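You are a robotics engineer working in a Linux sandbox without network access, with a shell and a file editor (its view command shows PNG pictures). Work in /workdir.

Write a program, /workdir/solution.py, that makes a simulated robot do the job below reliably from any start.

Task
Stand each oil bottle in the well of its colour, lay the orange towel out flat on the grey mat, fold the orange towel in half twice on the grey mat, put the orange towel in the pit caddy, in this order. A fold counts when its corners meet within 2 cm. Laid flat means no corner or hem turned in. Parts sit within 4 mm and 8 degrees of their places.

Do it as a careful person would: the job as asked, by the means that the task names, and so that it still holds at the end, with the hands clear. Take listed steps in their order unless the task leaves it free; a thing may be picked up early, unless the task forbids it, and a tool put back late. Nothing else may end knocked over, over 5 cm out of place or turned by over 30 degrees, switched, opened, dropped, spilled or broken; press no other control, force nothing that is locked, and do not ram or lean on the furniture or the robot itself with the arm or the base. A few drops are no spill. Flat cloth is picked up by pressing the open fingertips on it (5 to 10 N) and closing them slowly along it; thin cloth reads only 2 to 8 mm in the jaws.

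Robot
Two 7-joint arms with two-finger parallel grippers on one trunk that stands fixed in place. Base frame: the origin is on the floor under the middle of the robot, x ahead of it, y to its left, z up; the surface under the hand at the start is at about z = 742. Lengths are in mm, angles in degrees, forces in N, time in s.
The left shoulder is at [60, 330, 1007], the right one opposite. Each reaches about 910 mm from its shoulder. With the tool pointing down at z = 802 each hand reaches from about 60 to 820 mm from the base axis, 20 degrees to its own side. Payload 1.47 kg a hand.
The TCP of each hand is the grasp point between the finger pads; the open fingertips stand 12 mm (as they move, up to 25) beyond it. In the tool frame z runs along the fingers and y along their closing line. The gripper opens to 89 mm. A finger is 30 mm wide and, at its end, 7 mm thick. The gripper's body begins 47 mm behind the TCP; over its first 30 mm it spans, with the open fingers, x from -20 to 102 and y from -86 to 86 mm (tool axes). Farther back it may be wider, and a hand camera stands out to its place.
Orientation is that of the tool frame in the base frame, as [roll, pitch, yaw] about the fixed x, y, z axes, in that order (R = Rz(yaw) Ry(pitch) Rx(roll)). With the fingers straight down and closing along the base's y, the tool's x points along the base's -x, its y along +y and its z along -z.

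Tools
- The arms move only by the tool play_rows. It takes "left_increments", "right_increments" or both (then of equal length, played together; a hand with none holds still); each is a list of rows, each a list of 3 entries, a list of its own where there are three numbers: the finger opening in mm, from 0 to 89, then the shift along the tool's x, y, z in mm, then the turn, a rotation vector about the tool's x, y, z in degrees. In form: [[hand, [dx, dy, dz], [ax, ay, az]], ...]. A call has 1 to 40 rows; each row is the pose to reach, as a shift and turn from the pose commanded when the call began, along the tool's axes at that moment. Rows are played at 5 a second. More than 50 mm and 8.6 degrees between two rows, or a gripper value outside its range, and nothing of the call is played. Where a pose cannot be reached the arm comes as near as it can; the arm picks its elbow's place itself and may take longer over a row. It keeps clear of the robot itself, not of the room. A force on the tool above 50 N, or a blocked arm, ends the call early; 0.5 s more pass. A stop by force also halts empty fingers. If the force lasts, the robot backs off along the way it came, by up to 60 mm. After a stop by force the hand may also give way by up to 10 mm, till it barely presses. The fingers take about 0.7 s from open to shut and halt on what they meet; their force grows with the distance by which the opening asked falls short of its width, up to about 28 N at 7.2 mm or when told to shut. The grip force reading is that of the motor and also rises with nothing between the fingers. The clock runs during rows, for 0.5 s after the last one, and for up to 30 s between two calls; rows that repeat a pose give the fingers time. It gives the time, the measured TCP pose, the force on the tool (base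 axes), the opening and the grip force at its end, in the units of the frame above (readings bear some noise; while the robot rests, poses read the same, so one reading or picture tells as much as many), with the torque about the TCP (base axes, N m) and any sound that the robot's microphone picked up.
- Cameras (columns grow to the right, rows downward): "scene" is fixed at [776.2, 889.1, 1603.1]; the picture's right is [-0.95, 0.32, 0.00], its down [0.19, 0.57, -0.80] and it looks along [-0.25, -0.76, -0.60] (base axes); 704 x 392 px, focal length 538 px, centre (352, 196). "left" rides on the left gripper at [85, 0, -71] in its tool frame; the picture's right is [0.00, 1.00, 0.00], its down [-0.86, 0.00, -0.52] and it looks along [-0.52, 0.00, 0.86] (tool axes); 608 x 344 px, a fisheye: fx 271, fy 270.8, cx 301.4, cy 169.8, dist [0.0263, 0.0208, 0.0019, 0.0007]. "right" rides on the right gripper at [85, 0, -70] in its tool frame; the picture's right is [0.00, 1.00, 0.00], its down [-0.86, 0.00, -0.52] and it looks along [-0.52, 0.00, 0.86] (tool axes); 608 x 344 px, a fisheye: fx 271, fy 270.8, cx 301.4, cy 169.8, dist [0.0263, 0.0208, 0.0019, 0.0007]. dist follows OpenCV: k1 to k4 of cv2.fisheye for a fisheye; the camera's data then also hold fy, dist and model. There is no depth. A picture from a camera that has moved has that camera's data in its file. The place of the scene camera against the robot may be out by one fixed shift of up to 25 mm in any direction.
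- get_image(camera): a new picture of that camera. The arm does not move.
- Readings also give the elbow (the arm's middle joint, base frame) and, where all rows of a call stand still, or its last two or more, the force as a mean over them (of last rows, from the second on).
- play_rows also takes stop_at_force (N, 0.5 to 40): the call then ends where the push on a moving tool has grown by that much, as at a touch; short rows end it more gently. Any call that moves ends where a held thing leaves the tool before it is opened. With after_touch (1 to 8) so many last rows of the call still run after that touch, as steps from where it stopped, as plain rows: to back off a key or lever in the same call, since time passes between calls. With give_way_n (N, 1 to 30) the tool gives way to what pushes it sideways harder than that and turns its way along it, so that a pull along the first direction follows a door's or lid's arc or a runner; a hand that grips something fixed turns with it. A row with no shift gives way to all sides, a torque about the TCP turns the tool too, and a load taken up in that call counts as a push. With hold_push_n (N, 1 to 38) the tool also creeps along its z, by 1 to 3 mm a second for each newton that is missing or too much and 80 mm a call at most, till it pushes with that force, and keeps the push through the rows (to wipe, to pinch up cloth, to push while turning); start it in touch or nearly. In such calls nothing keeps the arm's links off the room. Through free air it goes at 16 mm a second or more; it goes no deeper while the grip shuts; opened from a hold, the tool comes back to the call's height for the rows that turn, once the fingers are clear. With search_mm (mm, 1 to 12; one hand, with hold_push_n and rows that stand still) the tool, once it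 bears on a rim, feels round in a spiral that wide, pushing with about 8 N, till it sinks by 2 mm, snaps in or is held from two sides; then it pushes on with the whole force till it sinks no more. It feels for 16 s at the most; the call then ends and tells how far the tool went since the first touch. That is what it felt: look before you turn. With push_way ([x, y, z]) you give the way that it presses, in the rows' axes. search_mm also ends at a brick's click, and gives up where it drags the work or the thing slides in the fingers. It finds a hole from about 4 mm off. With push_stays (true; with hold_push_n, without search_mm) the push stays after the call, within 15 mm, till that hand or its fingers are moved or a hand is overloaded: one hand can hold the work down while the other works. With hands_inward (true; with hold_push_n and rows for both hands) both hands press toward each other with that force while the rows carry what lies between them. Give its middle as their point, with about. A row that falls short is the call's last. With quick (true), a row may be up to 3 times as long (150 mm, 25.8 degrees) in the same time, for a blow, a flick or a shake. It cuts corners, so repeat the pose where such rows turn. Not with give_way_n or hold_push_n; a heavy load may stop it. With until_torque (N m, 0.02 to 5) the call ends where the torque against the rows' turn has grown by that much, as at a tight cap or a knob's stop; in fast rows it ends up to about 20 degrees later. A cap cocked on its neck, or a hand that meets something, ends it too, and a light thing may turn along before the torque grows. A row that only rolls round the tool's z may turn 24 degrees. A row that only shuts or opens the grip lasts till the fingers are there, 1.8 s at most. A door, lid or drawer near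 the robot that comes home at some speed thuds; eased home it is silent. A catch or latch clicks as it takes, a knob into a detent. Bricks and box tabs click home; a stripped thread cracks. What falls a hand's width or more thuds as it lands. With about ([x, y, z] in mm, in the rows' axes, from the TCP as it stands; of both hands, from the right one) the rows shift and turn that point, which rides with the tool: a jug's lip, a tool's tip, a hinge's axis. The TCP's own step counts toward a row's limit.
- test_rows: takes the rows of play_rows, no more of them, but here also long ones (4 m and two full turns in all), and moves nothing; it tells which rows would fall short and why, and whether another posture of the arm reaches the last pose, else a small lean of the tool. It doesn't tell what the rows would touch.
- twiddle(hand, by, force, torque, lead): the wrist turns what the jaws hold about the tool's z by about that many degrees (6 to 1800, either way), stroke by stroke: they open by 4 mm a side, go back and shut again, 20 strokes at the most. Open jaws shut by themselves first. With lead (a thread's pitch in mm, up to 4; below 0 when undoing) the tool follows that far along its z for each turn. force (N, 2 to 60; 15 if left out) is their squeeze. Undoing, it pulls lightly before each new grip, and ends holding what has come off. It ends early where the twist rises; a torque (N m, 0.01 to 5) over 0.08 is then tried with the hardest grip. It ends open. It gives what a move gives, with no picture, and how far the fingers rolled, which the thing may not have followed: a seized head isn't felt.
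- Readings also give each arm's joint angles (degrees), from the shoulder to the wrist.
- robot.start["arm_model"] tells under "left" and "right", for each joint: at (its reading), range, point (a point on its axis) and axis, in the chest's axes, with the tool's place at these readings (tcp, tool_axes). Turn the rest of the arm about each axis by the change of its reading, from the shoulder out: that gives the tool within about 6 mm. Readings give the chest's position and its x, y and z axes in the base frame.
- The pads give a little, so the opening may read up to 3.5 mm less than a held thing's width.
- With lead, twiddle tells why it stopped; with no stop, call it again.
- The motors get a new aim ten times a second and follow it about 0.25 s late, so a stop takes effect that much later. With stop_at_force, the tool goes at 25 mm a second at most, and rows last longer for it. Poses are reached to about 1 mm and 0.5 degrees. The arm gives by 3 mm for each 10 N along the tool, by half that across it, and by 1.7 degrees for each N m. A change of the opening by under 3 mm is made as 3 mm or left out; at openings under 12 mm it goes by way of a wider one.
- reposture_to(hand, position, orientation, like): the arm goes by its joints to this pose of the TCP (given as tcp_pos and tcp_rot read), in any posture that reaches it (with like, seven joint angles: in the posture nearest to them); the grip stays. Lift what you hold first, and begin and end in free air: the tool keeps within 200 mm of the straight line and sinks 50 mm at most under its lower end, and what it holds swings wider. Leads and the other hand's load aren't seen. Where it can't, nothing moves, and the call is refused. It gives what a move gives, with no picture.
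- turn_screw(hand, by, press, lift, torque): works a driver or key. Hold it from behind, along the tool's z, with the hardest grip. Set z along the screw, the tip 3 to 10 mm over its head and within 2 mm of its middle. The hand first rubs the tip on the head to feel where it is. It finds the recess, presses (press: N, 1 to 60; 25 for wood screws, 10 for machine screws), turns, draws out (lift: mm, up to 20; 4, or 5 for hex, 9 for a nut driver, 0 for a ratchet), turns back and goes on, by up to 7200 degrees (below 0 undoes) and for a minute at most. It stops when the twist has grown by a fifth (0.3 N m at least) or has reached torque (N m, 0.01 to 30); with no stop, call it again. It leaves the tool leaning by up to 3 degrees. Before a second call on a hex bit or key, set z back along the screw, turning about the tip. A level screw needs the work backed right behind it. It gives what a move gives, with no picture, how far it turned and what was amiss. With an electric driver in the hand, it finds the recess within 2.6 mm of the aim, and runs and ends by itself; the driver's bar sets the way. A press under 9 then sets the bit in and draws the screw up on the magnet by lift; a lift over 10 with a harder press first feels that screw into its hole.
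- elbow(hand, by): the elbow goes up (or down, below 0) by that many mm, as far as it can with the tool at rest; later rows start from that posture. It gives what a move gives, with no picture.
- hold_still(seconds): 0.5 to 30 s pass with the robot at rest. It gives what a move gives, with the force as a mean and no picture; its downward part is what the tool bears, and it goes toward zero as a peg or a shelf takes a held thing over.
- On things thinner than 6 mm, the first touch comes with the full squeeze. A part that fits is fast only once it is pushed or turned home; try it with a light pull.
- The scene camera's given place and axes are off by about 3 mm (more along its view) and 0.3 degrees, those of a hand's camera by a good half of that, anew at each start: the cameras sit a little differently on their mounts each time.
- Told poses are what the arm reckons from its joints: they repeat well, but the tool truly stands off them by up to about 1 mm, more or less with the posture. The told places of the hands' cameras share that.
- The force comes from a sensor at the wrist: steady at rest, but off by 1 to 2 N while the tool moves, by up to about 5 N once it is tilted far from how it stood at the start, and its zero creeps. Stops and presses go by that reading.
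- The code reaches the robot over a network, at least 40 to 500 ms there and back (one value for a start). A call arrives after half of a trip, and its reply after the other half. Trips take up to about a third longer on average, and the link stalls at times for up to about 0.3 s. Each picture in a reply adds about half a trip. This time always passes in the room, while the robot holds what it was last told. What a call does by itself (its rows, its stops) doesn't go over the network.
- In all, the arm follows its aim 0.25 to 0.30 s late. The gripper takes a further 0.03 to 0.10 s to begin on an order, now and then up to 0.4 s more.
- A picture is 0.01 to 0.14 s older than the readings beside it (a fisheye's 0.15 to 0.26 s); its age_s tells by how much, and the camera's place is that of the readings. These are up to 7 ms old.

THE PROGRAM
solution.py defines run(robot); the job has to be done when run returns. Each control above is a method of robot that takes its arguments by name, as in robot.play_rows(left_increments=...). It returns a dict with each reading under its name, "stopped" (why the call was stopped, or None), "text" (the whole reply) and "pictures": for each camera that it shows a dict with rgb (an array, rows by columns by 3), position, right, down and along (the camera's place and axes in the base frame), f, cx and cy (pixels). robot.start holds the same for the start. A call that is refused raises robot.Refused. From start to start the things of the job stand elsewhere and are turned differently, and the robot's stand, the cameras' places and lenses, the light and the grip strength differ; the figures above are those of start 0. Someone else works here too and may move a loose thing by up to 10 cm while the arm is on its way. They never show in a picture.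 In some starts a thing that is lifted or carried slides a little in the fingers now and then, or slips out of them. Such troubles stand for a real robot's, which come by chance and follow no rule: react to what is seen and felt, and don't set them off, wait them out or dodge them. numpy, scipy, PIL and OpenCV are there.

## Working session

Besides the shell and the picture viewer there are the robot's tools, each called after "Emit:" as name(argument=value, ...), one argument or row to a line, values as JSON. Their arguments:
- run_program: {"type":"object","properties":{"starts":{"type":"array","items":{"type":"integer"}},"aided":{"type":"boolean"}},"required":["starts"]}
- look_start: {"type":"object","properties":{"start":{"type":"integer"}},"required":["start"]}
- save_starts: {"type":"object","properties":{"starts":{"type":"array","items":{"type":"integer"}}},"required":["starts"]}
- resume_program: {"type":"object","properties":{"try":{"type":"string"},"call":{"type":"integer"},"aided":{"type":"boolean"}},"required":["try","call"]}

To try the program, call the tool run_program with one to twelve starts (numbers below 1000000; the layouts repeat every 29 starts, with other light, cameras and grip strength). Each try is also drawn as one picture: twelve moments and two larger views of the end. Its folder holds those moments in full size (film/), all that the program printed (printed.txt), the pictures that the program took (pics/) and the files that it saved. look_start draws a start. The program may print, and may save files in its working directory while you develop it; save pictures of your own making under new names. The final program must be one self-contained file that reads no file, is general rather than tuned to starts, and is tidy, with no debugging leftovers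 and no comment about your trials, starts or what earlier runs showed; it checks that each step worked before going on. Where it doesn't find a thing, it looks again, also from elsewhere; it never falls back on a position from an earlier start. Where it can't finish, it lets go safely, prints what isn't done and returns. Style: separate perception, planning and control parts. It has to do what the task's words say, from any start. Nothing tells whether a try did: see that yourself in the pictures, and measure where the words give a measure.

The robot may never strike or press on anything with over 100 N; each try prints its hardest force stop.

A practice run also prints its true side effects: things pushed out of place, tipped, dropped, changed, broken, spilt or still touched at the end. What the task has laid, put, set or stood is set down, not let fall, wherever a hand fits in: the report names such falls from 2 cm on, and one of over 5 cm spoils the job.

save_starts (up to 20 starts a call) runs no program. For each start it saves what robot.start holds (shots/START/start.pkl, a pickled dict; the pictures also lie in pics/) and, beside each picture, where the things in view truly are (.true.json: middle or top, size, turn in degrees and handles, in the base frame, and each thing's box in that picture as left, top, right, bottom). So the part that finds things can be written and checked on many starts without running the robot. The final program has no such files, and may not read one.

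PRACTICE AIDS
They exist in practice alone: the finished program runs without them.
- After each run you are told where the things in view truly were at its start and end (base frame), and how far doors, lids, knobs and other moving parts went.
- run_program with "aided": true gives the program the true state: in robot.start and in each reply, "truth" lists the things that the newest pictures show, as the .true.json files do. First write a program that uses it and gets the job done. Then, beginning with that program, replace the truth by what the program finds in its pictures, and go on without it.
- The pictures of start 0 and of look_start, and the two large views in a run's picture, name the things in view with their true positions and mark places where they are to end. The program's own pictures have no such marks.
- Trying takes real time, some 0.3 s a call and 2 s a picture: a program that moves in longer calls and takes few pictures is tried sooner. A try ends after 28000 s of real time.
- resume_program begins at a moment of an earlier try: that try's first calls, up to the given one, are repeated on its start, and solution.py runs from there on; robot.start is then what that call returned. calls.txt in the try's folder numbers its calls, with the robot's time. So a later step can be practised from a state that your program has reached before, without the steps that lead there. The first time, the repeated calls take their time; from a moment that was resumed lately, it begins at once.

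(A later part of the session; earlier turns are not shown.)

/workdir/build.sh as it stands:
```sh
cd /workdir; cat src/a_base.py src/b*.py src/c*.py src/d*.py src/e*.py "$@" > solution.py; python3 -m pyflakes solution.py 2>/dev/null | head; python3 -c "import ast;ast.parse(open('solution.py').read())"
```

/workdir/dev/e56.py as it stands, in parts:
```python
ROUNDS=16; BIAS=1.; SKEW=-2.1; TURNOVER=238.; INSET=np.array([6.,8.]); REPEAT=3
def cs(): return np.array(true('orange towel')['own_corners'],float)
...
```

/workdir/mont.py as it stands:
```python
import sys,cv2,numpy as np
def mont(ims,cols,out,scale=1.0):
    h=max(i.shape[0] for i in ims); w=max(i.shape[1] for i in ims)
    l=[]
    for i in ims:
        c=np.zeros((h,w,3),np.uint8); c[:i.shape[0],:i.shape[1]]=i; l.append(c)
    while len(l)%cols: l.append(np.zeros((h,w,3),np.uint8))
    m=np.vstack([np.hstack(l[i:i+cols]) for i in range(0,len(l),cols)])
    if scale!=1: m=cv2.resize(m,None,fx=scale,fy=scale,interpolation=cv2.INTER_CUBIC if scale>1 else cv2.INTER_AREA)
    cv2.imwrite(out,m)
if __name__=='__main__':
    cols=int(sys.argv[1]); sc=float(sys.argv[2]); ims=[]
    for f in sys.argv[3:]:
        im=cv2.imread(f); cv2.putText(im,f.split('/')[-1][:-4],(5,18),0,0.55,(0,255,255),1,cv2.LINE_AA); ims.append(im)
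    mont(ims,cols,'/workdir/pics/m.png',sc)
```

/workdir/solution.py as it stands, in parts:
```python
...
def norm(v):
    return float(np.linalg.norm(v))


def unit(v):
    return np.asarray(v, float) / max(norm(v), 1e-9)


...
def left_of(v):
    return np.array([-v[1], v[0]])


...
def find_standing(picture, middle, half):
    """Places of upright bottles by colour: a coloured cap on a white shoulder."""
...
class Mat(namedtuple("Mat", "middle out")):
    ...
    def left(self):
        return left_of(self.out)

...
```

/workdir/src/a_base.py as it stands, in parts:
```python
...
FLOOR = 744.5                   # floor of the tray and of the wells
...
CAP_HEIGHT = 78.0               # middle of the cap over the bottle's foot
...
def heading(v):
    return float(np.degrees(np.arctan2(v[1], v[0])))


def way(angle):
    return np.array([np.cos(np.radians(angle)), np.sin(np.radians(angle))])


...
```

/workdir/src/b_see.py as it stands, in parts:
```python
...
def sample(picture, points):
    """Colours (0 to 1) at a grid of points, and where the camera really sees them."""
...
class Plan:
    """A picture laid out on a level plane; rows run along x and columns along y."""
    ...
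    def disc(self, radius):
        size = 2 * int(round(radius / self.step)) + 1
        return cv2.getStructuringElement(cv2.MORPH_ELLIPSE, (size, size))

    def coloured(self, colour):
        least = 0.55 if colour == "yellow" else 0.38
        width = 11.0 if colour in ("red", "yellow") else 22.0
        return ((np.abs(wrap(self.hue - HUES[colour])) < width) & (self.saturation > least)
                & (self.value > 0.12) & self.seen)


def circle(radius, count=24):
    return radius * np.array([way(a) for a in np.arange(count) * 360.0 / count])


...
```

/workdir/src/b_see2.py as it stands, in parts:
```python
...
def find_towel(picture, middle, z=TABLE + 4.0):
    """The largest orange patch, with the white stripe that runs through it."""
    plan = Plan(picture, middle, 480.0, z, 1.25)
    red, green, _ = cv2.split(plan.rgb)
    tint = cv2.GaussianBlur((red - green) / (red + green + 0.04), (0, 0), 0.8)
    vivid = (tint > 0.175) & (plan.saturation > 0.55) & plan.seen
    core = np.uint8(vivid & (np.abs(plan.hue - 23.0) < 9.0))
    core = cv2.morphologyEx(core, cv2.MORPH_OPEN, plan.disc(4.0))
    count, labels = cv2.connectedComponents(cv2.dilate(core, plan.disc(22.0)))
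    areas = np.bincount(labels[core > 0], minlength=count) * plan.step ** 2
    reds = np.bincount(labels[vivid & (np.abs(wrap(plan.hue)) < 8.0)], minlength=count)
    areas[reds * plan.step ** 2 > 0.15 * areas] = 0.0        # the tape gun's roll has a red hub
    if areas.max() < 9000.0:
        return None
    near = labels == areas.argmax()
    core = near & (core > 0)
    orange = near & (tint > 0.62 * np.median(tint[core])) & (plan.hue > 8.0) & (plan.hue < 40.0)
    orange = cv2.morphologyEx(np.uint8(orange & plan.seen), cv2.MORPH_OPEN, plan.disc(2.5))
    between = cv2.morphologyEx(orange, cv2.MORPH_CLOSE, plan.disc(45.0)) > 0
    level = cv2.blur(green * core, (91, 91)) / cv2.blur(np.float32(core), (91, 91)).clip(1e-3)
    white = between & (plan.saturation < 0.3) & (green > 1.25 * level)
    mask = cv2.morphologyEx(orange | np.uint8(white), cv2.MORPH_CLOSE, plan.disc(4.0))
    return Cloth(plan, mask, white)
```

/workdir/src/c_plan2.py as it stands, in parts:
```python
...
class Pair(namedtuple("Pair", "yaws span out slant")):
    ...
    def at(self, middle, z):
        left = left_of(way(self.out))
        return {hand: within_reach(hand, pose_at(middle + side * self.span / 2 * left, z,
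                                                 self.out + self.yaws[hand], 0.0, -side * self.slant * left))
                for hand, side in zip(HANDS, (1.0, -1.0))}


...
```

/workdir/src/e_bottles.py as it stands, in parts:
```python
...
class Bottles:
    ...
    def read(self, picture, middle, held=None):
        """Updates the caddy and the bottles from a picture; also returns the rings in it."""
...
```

```bash
cd /workdir; cat dev/show.py | head -40; cat > dev/cap2.py <<'EOF'
import sys,glob,pickle; sys.path.insert(0,'/workdir/dev')
from show import *
for f in sys.argv[1:]:
    d=pickle.load(open(glob.glob('/workdir/runs/'+f+'*')[0],'rb')); p=d['pic']
    c=[t for t in d['truth'] if t['name']=='pit caddy'][0]; xy=(c.get('centre') or c.get('top'))[:2]
    plan=Plan(p,xy,200.,FLOOR+CAP_HEIGHT,0.8)
    for t in d['truth']:
        if 'bottle' in t['name']:
            q=np.array((t.get('centre') or t.get('top'))[:2]); pts=q+circle(4.,8)
            facing = heading(p["position"][:2] - q)
            shoulder = [[*(q + 12.0 * way(facing + a)), FLOOR + z] for a in (-40, -20, 0, 20, 40) for z in (58.0, 63.0)]
            rgb, _ = sample(p, np.array([shoulder]))
            print(f,t['name'],q,'hsv',[round(float(np.median(plan.at(l,pts))),2) for l in (plan.hue,plan.saturation,plan.value)],'tint',np.median(1 - rgb.min(2) / (rgb.max(2) + 1e-3)).round(2),np.median(rgb.max(2)).round(2))
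EOF
python3 dev/cap2.py 044_start8/v_01 044_start8/v_02 044_start8/v_15
```

```text
import sys,glob,pickle,os; sys.path.insert(0,'/workdir'); os.chdir('/tmp')
from solution import *
from mont import mont
def show(f,half=(230,230),step=1.3,label=None,pinch=None):
    d=pickle.load(open(f,'rb')); p=d['pic']; t=[t for t in d['truth'] if t['name']=='orange towel']
    c=find_towel(p,p['position'][:2]); mid=c.middle if c else p['position'][:2]
    plan=Plan(p,mid,half,746,step)
    im=np.clip(plan.rgb[...,::-1]*255*0.85/np.percentile(plan.value,97)*(0.5+0.5*plan.seen[...,None]),0,255).astype(np.uint8)[::-1,::-1].copy()
    def px(q): k=(np.asarray(q)[:2]-plan.origin)/plan.step; return (int(im.shape[1]-1-k[1]),int(im.shape[0]-1-k[0]))
    txt=label or f.split('runs/')[1].replace('start','').replace('/v_',' ')[:-9]
    if c:
        for q in c.outline[::2]: cv2.circle(im,px(q),0,(0,255,0),-1)
        for k in c.tips(): cv2.putText(im,f'{k.angle:.0f}',px(k.xy-18*k.inward+[-5,10]),0,0.4,(0,255,0),1,cv2.LINE_AA)
        b=c.box([1,0]); txt+=f' {c.spread:.2f} {b.depth:.0f}x{b.width:.0f}'+('' if c.whole else ' CUT')
    if t:
        txt+=f" o{t[0]['lies_open']}"
        for i,q in enumerate(t[0]['own_corners']):
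            q=np.array(q); z=q[2]; q=p['position']+(q-p['position'])*(746-p['position'][2])/(q[2]-p['position'][2])
            cv2.circle(im,px(q),2,(255,0,0),-1); cv2.putText(im,f'{i}'+(f':{z-742:.0f}' if z>748 else ''),px(q),0,0.45,(255,255,0),1,cv2.LINE_AA)
    for h,(q,yaw,lean) in (pinch or {}).items():
        q=np.array(q[:2]); cv2.line(im,px(q-25*way(yaw+90)),px(q+25*way(yaw+90)),(0,0,0) if h=='left' else (255,0,0),2)
    cv2.putText(im,txt,(3,14),0,0.45,(0,255,255),1,cv2.LINE_AA); return im
if __name__=='__main__':
    mont([show('/workdir/'+f) for f in sys.argv[2:]],int(sys.argv[1]),'/workdir/pics/m.png',1)
```

```bash
cd /workdir; python3 - <<'EOF'
import pickle,glob
d=pickle.load(open(glob.glob('/workdir/runs/044_start8/v_02*')[0],'rb'))
for t in d['truth']: print(t)
EOF
```

```text
{'name': 'pit caddy', 'centre': [716.0, 80.0, 761.0], 'size': [184.0, 274.0, 40.0], 'yaw': -100.0, 'tilt': 0, 'foot_top_z': [740.0, 782.0]}
{'name': 'green capped oil', 'centre': [655.0, 34.0, 793.0], 'size': [26.0, 26.0, 95.0], 'yaw': -100.0, 'tilt': 0, 'foot_top_z': [745.0, 840.0]}
{'name': 'yellow capped oil', 'centre': [674.0, 144.0, 792.0], 'size': [26.0, 26.0, 95.0], 'yaw': -100.0, 'tilt': 0, 'foot_top_z': [744.0, 839.0]}
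{'name': 'red capped oil', 'centre': [709.0, 53.0, 793.0], 'size': [26.0, 26.0, 95.0], 'yaw': -100.0, 'tilt': 0, 'foot_top_z': [745.0, 840.0]}
{'name': 'blue capped oil', 'centre': [664.0, 89.0, 792.0], 'size': [26.0, 26.0, 95.0], 'yaw': -100.0, 'tilt': 0, 'foot_top_z': [745.0, 840.0]}
{'name': 'purple capped oil', 'centre': [719.0, 108.0, 792.0], 'size': [26.0, 26.0, 95.0], 'yaw': -100.0, 'tilt': 0, 'foot_top_z': [744.0, 840.0]}
{'name': 'orange towel', 'centre': [318.0, 158.0, 761.0], 'corners': [[261.0, 75.0, 756.0], [320.0, 6.0, 751.0], [415.0, 205.0, 757.0], [245.0, 253.0, 748.0]], 'top_z': 798.0, 'own_corners': [[328.0, 154.0, 743.0], [415.0, 205.0, 757.0], [381.0, 230.0, 794.0], [320.0, 6.0, 751.0]], 'lies_open': 0.27}
{'name': 'grey mat', 'top': [515.0, -255.0, 741.0], 'size': [474.0, 494.0], 'yaw': 90.0}
{'name': 'pit caddy', 'top': [735.0, 76.0, 745.0], 'size': [176.0, 226.0], 'yaw': 80.0}
{'name': 'red tape gun', 'centre': [674.0, 302.0, 769.0], 'size': [307.0, 125.0, 58.0], 'yaw': 10.0, 'tilt': 0, 'foot_top_z': [740.0, 798.0], 'handles': [[585.0, 269.0, 769.0]]}
{'name': 'folded club t-shirt', 'centre': [395.0, -605.0, 771.0], 'size': [189.0, 229.0, 21.0], 'yaw': -89.0, 'tilt': 0, 'foot_top_z': [761.0, 782.0]}
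{'name': 'folded club t-shirt', 'centre': [405.0, -600.0, 750.0], 'size': [189.0, 229.0, 21.0], 'yaw': -91.0, 'tilt': 0, 'foot_top_z': [738.0, 762.0]}
{'name': 'brown spares carton right wall', 'centre': [632.0, 465.0, 744.0], 'moves': 'turns', 'axis': [-1.0, 0.0, 0.0], 'pivot': [632.0, 535.0, 743.0], 'now': 2.0, 'shut_open': [90.0, 0.0]}
{'name': 'brown spares carton right bottom flap', 'centre': [549.0, 465.0, 744.0], 'handles': [[522.0, 488.0, 743.0]], 'moves': 'turns', 'axis': [0.0, 1.0, -0.03], 'pivot': [585.0, 465.0, 744.0], 'now': -0.0, 'shut_open': [90.0, 0.0]}
{'name': 'brown spares carton back wall', 'centre': [632.0, 495.0, 751.0], 'moves': 'turns', 'axis': [-1.0, 0.0, 0.0], 'pivot': [632.0, 395.0, 749.0], 'now': 178.0, 'shut_open': [90.0, 0.0]}
{'name': 'brown spares carton back bottom flap', 'centre': [545.0, 495.0, 751.0], 'handles': [[518.0, 463.0, 751.0]], 'moves': 'turns', 'axis': [0.0, -1.0, 0.0], 'pivot': [581.0, 495.0, 751.0], 'now': 0.0, 'shut_open': [90.0, 0.0]}
```

```bash
cd /workdir; sed -i "s/if 'bottle' in t\['name'\]/if 'capped' in t['name']/" dev/cap2.py; python3 dev/cap2.py 044_start8/v_01 044_start8/v_02 044_start8/v_15
```

```text
044_start8/v_01 green capped oil [655.  34.] hsv [137.85, 0.71, 0.19] tint 0.16 0.18
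044_start8/v_01 yellow capped oil [674. 144.] hsv [53.38, 0.86, 0.28] tint 0.14 0.17
044_start8/v_01 red capped oil [709.  53.] hsv [2.58, 0.73, 0.21] tint 0.14 0.17
044_start8/v_01 blue capped oil [664.  89.] hsv [218.56, 0.81, 0.23] tint 0.12 0.16
044_start8/v_01 purple capped oil [719. 108.] hsv [273.56, 0.7, 0.2] tint 0.18 0.18
044_start8/v_02 green capped oil [655.  34.] hsv [137.18, 0.84, 0.13] tint 0.09 0.2
044_start8/v_02 yellow capped oil [674. 144.] hsv [56.53, 0.92, 0.38] tint 0.09 0.41
044_start8/v_02 red capped oil [709.  53.] hsv [1.52, 0.73, 0.19] tint 0.08 0.17
044_start8/v_02 blue capped oil [664.  89.] hsv [219.29, 0.79, 0.31] tint 0.54 0.33
044_start8/v_02 purple capped oil [719. 108.] hsv [273.72, 0.7, 0.25] tint 0.1 0.17
044_start8/v_15 green capped oil [654.  34.] hsv [137.2, 0.79, 0.12] tint 0.14 0.16
044_start8/v_15 yellow capped oil [609. 134.] hsv [56.94, 0.9, 0.43] tint 0.09 0.46
044_start8/v_15 red capped oil [603. 100.] hsv [2.57, 0.73, 0.36] tint 0.07 0.5
044_start8/v_15 blue capped oil [597.  65.] hsv [220.97, 0.78, 0.24] tint 0.08 0.35
044_start8/v_15 purple capped oil [591.  30.] hsv [272.13, 0.71, 0.19] tint 0.11 0.26
```

```bash
cd /workdir; ls runs | wc -l; ls runs/*/v_*.pkl | wc -l; ls shots | head -50 | tr '\n' ' '; du -sh runs; cat dev/chk_b.py | head -50
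```

```text
138
1875
0 1 10 11 12 13 14 15 16 17 18 19 2 20 21 22 23 24 25 26 27 28 3 4 5 6 7 8 9 2.7G	runs
import sys,glob,pickle,os; sys.path.insert(0,'/workdir'); os.chdir('/tmp')
from solution import *
import solution
pit=[]; n=0
for f in sorted(glob.glob('/workdir/runs/'+sys.argv[1]+'*/v_*left.pkl')):
    d=pickle.load(open(f,'rb')); p=d['pic']
    if d['width']<80 or not d['truth']: continue
    T={t['name'].split()[0]:t for t in d['truth'] if 'oil' in t['name']}
    if len(T)<5: continue
    mid=np.mean([t['centre'][:2] for t in T.values()],0)
    if norm(p['position'][:2]-mid)>160 or p['position'][2]>1100: continue
    B=find_standing(p,mid,200); n+=1
    e={c:(round(norm(B[c]-t['centre'][:2]),1) if c in B else None) for c,t in T.items()}
    if any(v is None or v>5 for v in e.values()): print(f[14:],e)
    row=find_row(find_rings(p,mid,200))
    if row: pit.append(round(norm(row[0].xy-row[4].xy)/4,2))
print(n,pit)
```

```bash
cd /workdir; cat > dev/chk_b2.py <<'EOF'
import sys,glob,pickle,os; sys.path.insert(0,'/workdir'); os.chdir('/tmp')
from solution import *
import solution
from multiprocessing import Pool
def one(f):
    d=pickle.load(open(f,'rb')); p=d['pic']
    if d['width']<80 or not d['truth'] or 'covered' not in p: return None
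    T={t['name'].split()[0]:t for t in d['truth'] if 'oil' in t['name']}
    if len(T)<5: return None
    mid=np.mean([t['centre'][:2] for t in T.values()],0)
    if norm(p['position'][:2]-mid)>330 or p['position'][2]>1200: return None
    B=find_standing(p,mid,320)
    pl=Plan(p,mid,200,FLOOR+CAP_HEIGHT,2.)
    e={c:(round(norm(B[c]-t['centre'][:2]),1) if c in B else None) for c,t in T.items() if t['tilt']<5 and pl.at(pl.seen,np.array(t['centre'][:2])+circle(14.)).min()>0.9}
    return f[14:],round(p['position'][2]-742),round(norm(p['position'][:2]-mid)),e
fs=sorted(glob.glob('/workdir/runs/*/v_*left.pkl'))
with Pool(2) as P: R=[r for r in P.map(one,fs) if r]
n=sum(len(r[3]) for r in R); bad=0
for f,z,off,e in R:
    b={c:v for c,v in e.items() if v is None or v>5}
    if b: print(f,z,off,b); bad+=len(b)
print(len(R),n,bad)
EOF
time python3 dev/chk_b2.py
```

```text
multiprocessing.pool.RemoteTraceback: 
"""
Traceback (most recent call last):
  File "/workdir/dev/chk_b2.py", line 7, in one
    if d['width']<80 or not d['truth'] or 'covered' not in p: return None
       ~^^^^^^^^^
KeyError: 'width'
"""

The above exception was the direct cause of the following exception:

Traceback (most recent call last):
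  File "/workdir/dev/chk_b2.py", line 17, in <module>
    with Pool(2) as P: R=[r for r in P.map(one,fs) if r]
                                     ~~~~~^^^^^^^^
KeyError: 'width'

real	0m15.290s
user	0m22.175s
sys	0m3.898s
```

```bash
cd /workdir; sed -i "s/if d\['width'\]<80/if d.get('width',0)<80/" dev/chk_b2.py; time python3 dev/chk_b2.py
```

```text
024_start9/v_01_left.pkl 430 149 {'yellow': 6.4, 'blue': 5.6, 'purple': 5.9}
025_start9/v_01_left.pkl 430 149 {'yellow': 5.8, 'blue': 5.4, 'purple': 5.9}
026_start13/v_21_left.pkl 250 252 {'blue': None}
026_start14/v_02_left.pkl 430 62 {'green': 6.5, 'red': 6.6, 'blue': 5.6, 'purple': 6.2}
026_start14/v_03_left.pkl 300 12 {'green': 5.1, 'red': 5.9, 'purple': 5.6}
026_start14/v_09_left.pkl 300 26 {'red': 5.8, 'purple': 5.6}
026_start26/v_02_left.pkl 430 134 {'green': 6.4}
026_start3/v_21_left.pkl 250 185 {'green': 5.1, 'yellow': None, 'red': None}
026_start8/v_02_left.pkl 430 89 {'green': None, 'yellow': 5.6, 'red': 5.6, 'blue': 5.8, 'purple': 5.3}
033_start14/v_01_left.pkl 429 63 {'green': 6.8, 'red': 6.9, 'blue': 6.1, 'purple': 6.9}
033_start14/v_02_left.pkl 300 12 {'red': 5.7, 'purple': 5.4}
033_start8/v_01_left.pkl 430 90 {'yellow': 5.7, 'red': 6.0, 'blue': 5.9, 'purple': 5.9}
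039_start14/v_01_left.pkl 430 63 {'green': 6.4, 'red': 6.6, 'blue': 6.1, 'purple': 6.4}
039_start14/v_02_left.pkl 300 12 {'red': 5.7, 'purple': 5.6}
039_start8/v_01_left.pkl 430 90 {'yellow': 5.8, 'red': 5.8, 'blue': 6.0, 'purple': 5.7}
039_start8/v_02_left.pkl 300 10 {'green': None}
040_start14/v_01_left.pkl 431 63 {'green': 6.7, 'red': 6.8, 'blue': 6.2, 'purple': 6.7}
040_start14/v_02_left.pkl 300 12 {'red': 5.9, 'purple': 5.9}
040_start26/v_01_left.pkl 430 134 {'green': 6.2}
040_start9/v_01_left.pkl 430 148 {'green': 5.2, 'yellow': 6.8, 'blue': 6.2, 'purple': 6.2}
041_start9/v_01_left.pkl 430 148 {'green': 5.2, 'yellow': 6.8, 'blue': 6.2, 'purple': 6.2}
044_start14/v_01_left.pkl 431 63 {'green': 6.7, 'red': 6.8, 'blue': 6.2, 'purple': 6.7}
044_start14/v_02_left.pkl 300 11 {'green': 5.1, 'red': 5.9, 'purple': 5.9}
044_start8/v_01_left.pkl 430 90 {'yellow': 5.7, 'red': 5.7, 'blue': 5.8, 'purple': 5.7}
044_start8/v_02_left.pkl 301 11 {'green': None}
044_start8/v_15_left.pkl 300 62 {'green': None}
055_start14/v_01_left.pkl 431 63 {'green': 6.7, 'red': 6.8, 'blue': 6.2, 'purple': 6.7}
055_start14/v_02_left.pkl 300 12 {'green': 5.2, 'red': 5.9, 'purple': 5.9}
055_start16/v_01_left.pkl 431 116 {'purple': 5.1}
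236 977 82
real	0m15.876s
user	0m25.155s
sys	0m3.651s
```

```bash
cd /workdir; sed -i 's/& (self.value > 0.12) & self.seen)/\& (self.value > 0.06) \& self.seen)/' src/b_see.py; sh build.sh dev/e56.py dev/hook.py; sed -i 's/v is None or v>5/v is None or v>8/' dev/chk_b2.py; python3 dev/chk_b2.py; cat > dev/chk_c.py <<'EOF'
import sys,glob,pickle,os; sys.path.insert(0,'/workdir'); os.chdir('/tmp')
from solution import *
from multiprocessing import Pool
def one(f):
    d=pickle.load(open(f,'rb')); p=d['pic']
    if d.get('width',0)<80 or not d['truth'] or 'covered' not in p: return None
    T={t['name'].split()[0]:t for t in d['truth'] if 'oil' in t['name']}
    if len(T)<5: return None
    mid=np.mean([t['centre'][:2] for t in T.values()],0)
    if norm(p['position'][:2]-mid)>130 or p['position'][2]>1200: return None
    B=find_standing(p,mid,320)
    e=[B[c]-t['centre'][:2] for c,t in T.items() if c in B and t['tilt']<5]
    if len(e)<4: return None
    r=unit(p['right'][:2]); e=np.median(e,0)
    return int(f.split('start')[1].split('/')[0]),round(p['position'][2]-742,-1),e@left_of(r),e@r
fs=sorted(glob.glob('/workdir/runs/*/v_*left.pkl'))
with Pool(2) as P: R=np.array([r for r in P.map(one,fs) if r])
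for s in np.unique(R[:,0]):
    print(int(s),*[f"h{h:.0f}: {R[(R[:,0]==s)&(R[:,1]==h),2:].mean(0).round(1)}" for h in (300,430) if ((R[:,0]==s)&(R[:,1]==h)).any()])
EOF
python3 dev/chk_c.py
```

```text
026_start13/v_21_left.pkl 250 252 {'blue': None}
026_start3/v_21_left.pkl 250 185 {'yellow': None, 'red': None}
236 977 3
0 h300: [-0.  -0.6] h430: [0.  0.1]
1 h300: [ 0.3 -0.9] h430: [ 1.3 -0.7]
2 h300: [-0.7 -2.5] h430: [-1.3 -3.3]
3 h300: [2.7 0.6] h430: [3.  1.1]
4 h300: [ 1.6 -1.5] h430: [ 1.8 -2.7]
5 h300: [0.7 0.1] h430: [ 0.6 -1. ]
6 h300: [ 0.5 -1.1] h430: [ 1.2 -3. ]
7 h300: [ 0.5 -0.7] h430: [-0.6 -0.3]
8 h300: [ 3.6 -0.5] h430: [ 5.5 -1.8]
9 h300: [-2.6 -2. ]
10 h300: [ 1.1 -2.3] h430: [ 0.7 -3.1]
11 h300: [-0.4  2.1] h430: [1.  1.5]
12 h300: [ 3.3 -0. ]
13 h300: [ 1.1 -1.6] h430: [ 1.8 -2.5]
14 h300: [-1.6 -4. ] h430: [-1.1 -6.1]
16 h300: [ 0.9 -1.8] h430: [ 2.  -4.2]
17 h300: [ 0.8 -1.4] h430: [ 1.6 -2.1]
19 h300: [ 1.3 -2.7] h430: [ 2.5 -1.6]
20 h300: [2.  1.3]
22 h300: [2.7 0.8] h430: [ 2.8 -0.1]
26 h300: [ 0.4 -0.6]
```

```bash
cd /workdir; cat dev/pk.py; cat runs/055_start1/printed.txt; cat runs/055_start4/printed.txt; ls runs | grep 055
```

```text
import sys,glob; sys.path.insert(0,'/workdir/dev')
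from show import *
# pk.py COLS RUN start:n,n ...
ims=[]
for a in sys.argv[3:]:
    s,ns=a.split(':')
    for n in ns.split(','):
        ims.append(show(glob.glob(f'/workdir/runs/{sys.argv[2]}_start{s}/v_{int(n):02d}_*')[0],half=(125,105),step=0.8))
mont(ims,int(sys.argv[1]),'/workdir/pics/m.png',1)
055_start11
055_start12
055_start14
055_start16
055_start2
055_start5cat: runs/055_start1/printed.txt: No such file or directory
cat: runs/055_start4/printed.txt: No such file or directory
```

```bash
cd /workdir; cat runs/055_start11/printed.txt runs/055_start2/printed.txt runs/055_start5/printed.txt | cut -c1-400
```

```text
n4 [8] 193x264 BA (9,4) CD (8,4) 34 a w6.1 w7.7 w6.1 slip
n10 [22] 195x260 BA (15,2) CD (15,1) 56 a w12.0 [23] 205x119 B(15,2) C(13,-65) D(3,-81) max 84
n5 [30] 195x265 BA (14,4) CD (12,6) 44 a w11.5 [31] 194x119 B(13,5) C(16,15) D(9,1) max 22
n8 [41] 194x266 BA (15,4) CD (5,9) 34 b w6.1 w8.0 w4.8 slip
n6 [51] 195x262 BA (13,2) CD (11,2) 56 b w12.5 [52] 210x104 B(14,1) C(13,-61) D(3,-79) max 81
n7 [61] 194x261 BA (12,3) CD (12,3) 44 b w8.8 [62] 196x139 B(15,2) C(15,36) D(6,18) max 39
n7 [11] 199x264 BA (8,-2) CD (11,-3) 34 a w4.7 w6.5 w4.7 slip
n7 [22] 196x268 BA (5,9) CD (15,7) 56 a w7.6 w8.3 [24] 194x123 B(5,8) C(-1,28) D(-3,8) max 28
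n11 [38] 197x264 BA (11,4) CD (8,4) 44 a w7.9 w7.6 w7.6 slip
n6 [48] 199x262 BA (12,-2) CD (18,0) 34 b w6.1 w4.3 w4.0 slip
n16 not flat
n3 [7] 195x263 BA (11,7) CD (15,5) 34 b w7.2 w6.8 w6.5 slip
n12 [23] 195x265 BA (14,10) CD (20,10) 56 b w7.2 w9.1 [25] 205x109 B(14,10) C(22,-44) D(1,-56) max 67
n6 [33] 194x261 BA (7,-1) CD (7,0) 44 b w10.3 [34] 192x134 B(8,-1) C(-1,37) D(1,16) max 39
n16 [52] 194x261 BA (13,-4) CD (9,-2) 34 a w7.6 w7.2 w6.8 slip
n6 [62] 194x262 BA (6,0) CD (14,1) 56 a w13.3 [63] 195x146 B(6,0) C(-2,21) D(-9,6) max 22
n8 [74] 195x265 BA (9,8) CD (13,8) 44 a w9.5 [75] 197x145 B(11,7) C(7,23) D(1,10) max 24
```

```bash
cd /workdir; python3 - <<'EOF'
s=open('src/b_see2.py').read()
old='''    white = between & (plan.saturation < 0.3) & (green > 1.25 * level)
'''
new='''    pale = plan.saturation < 0.3
    beside = np.uint8(pale & (green > 1.6 * level)) & cv2.dilate(orange, plan.disc(16.0))
    white = (between & pale & (green > 1.25 * level)) | (cv2.morphologyEx(beside, cv2.MORPH_OPEN, plan.disc(2.5)) > 0)
'''
assert old in s
open('src/b_see2.py','w').write(s.replace(old,new))
EOF
sh build.sh dev/e56.py dev/hook.py; python3 dev/pk.py 4 055 11:23,31,52,62 2:24 5:25,34,63,75 11:8 2:22 5:33
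```

```text
(no output)
```

View /workdir/pics/m.png

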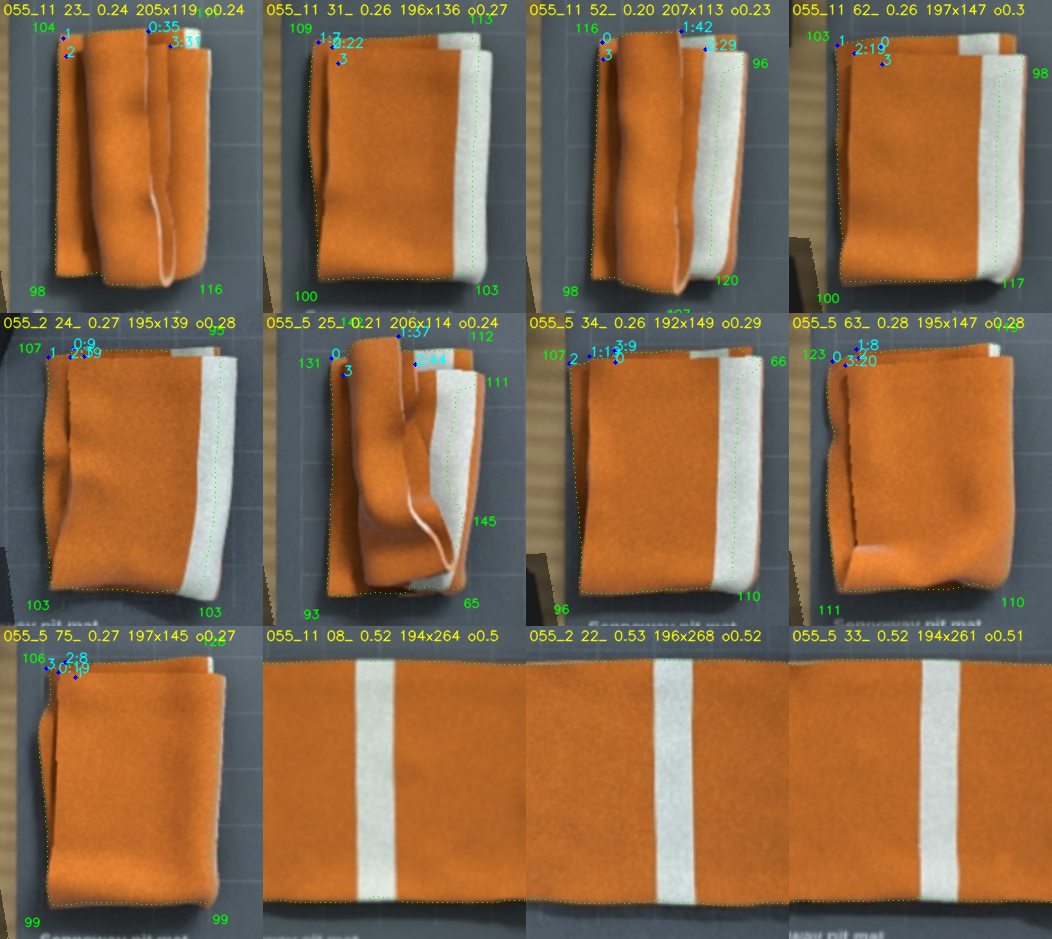

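```bash
cd /workdir; sed -i 's/cv2.dilate(orange, plan.disc(16.0))/cv2.dilate(orange, plan.disc(34.0))/' src/b_see2.py; sed -i 's/REPEAT=3/REPEAT=2/; s/ROUNDS=16/ROUNDS=20/' dev/e56.py; sh build.sh dev/e56.py dev/hook.py; python3 dev/pk.py 4 055 11:31,62 2:24 5:34 ; cat > dev/chk_w.py <<'EOF'
import sys,glob,pickle,os; sys.path.insert(0,'/workdir'); os.chdir('/tmp')
from solution import *
from multiprocessing import Pool
def one(f):
    d=pickle.load(open(f,'rb')); p=d['pic']
    t=[t for t in d['truth'] if t['name']=='orange towel']
    if d.get('width',0)<80 or not t: return None
    c=find_towel(p,p['position'][:2])
    if not c or not c.whole: return None
    return f[14:],round(c.spread,2),t[0]['lies_open']
fs=sorted(glob.glob('/workdir/runs/05[0-9]*/v_*.pkl'))
with Pool(2) as P: R=[r for r in P.map(one,fs) if r]
e=np.array([r[1]-r[2] for r in R]); print(len(R),e.mean(),e.std())
for r in R:
    if r[1]-r[2]>0.09 or r[1]-r[2]<-0.03: print(r)
EOF
time python3 dev/chk_w.py
```

```text
344 -0.00020348837209301988 0.011749041996318689
('055_start11/v_13_right.pkl', 0.5, 0.53)
real	0m27.189s
user	0m50.609s
sys	0m3.036s
```

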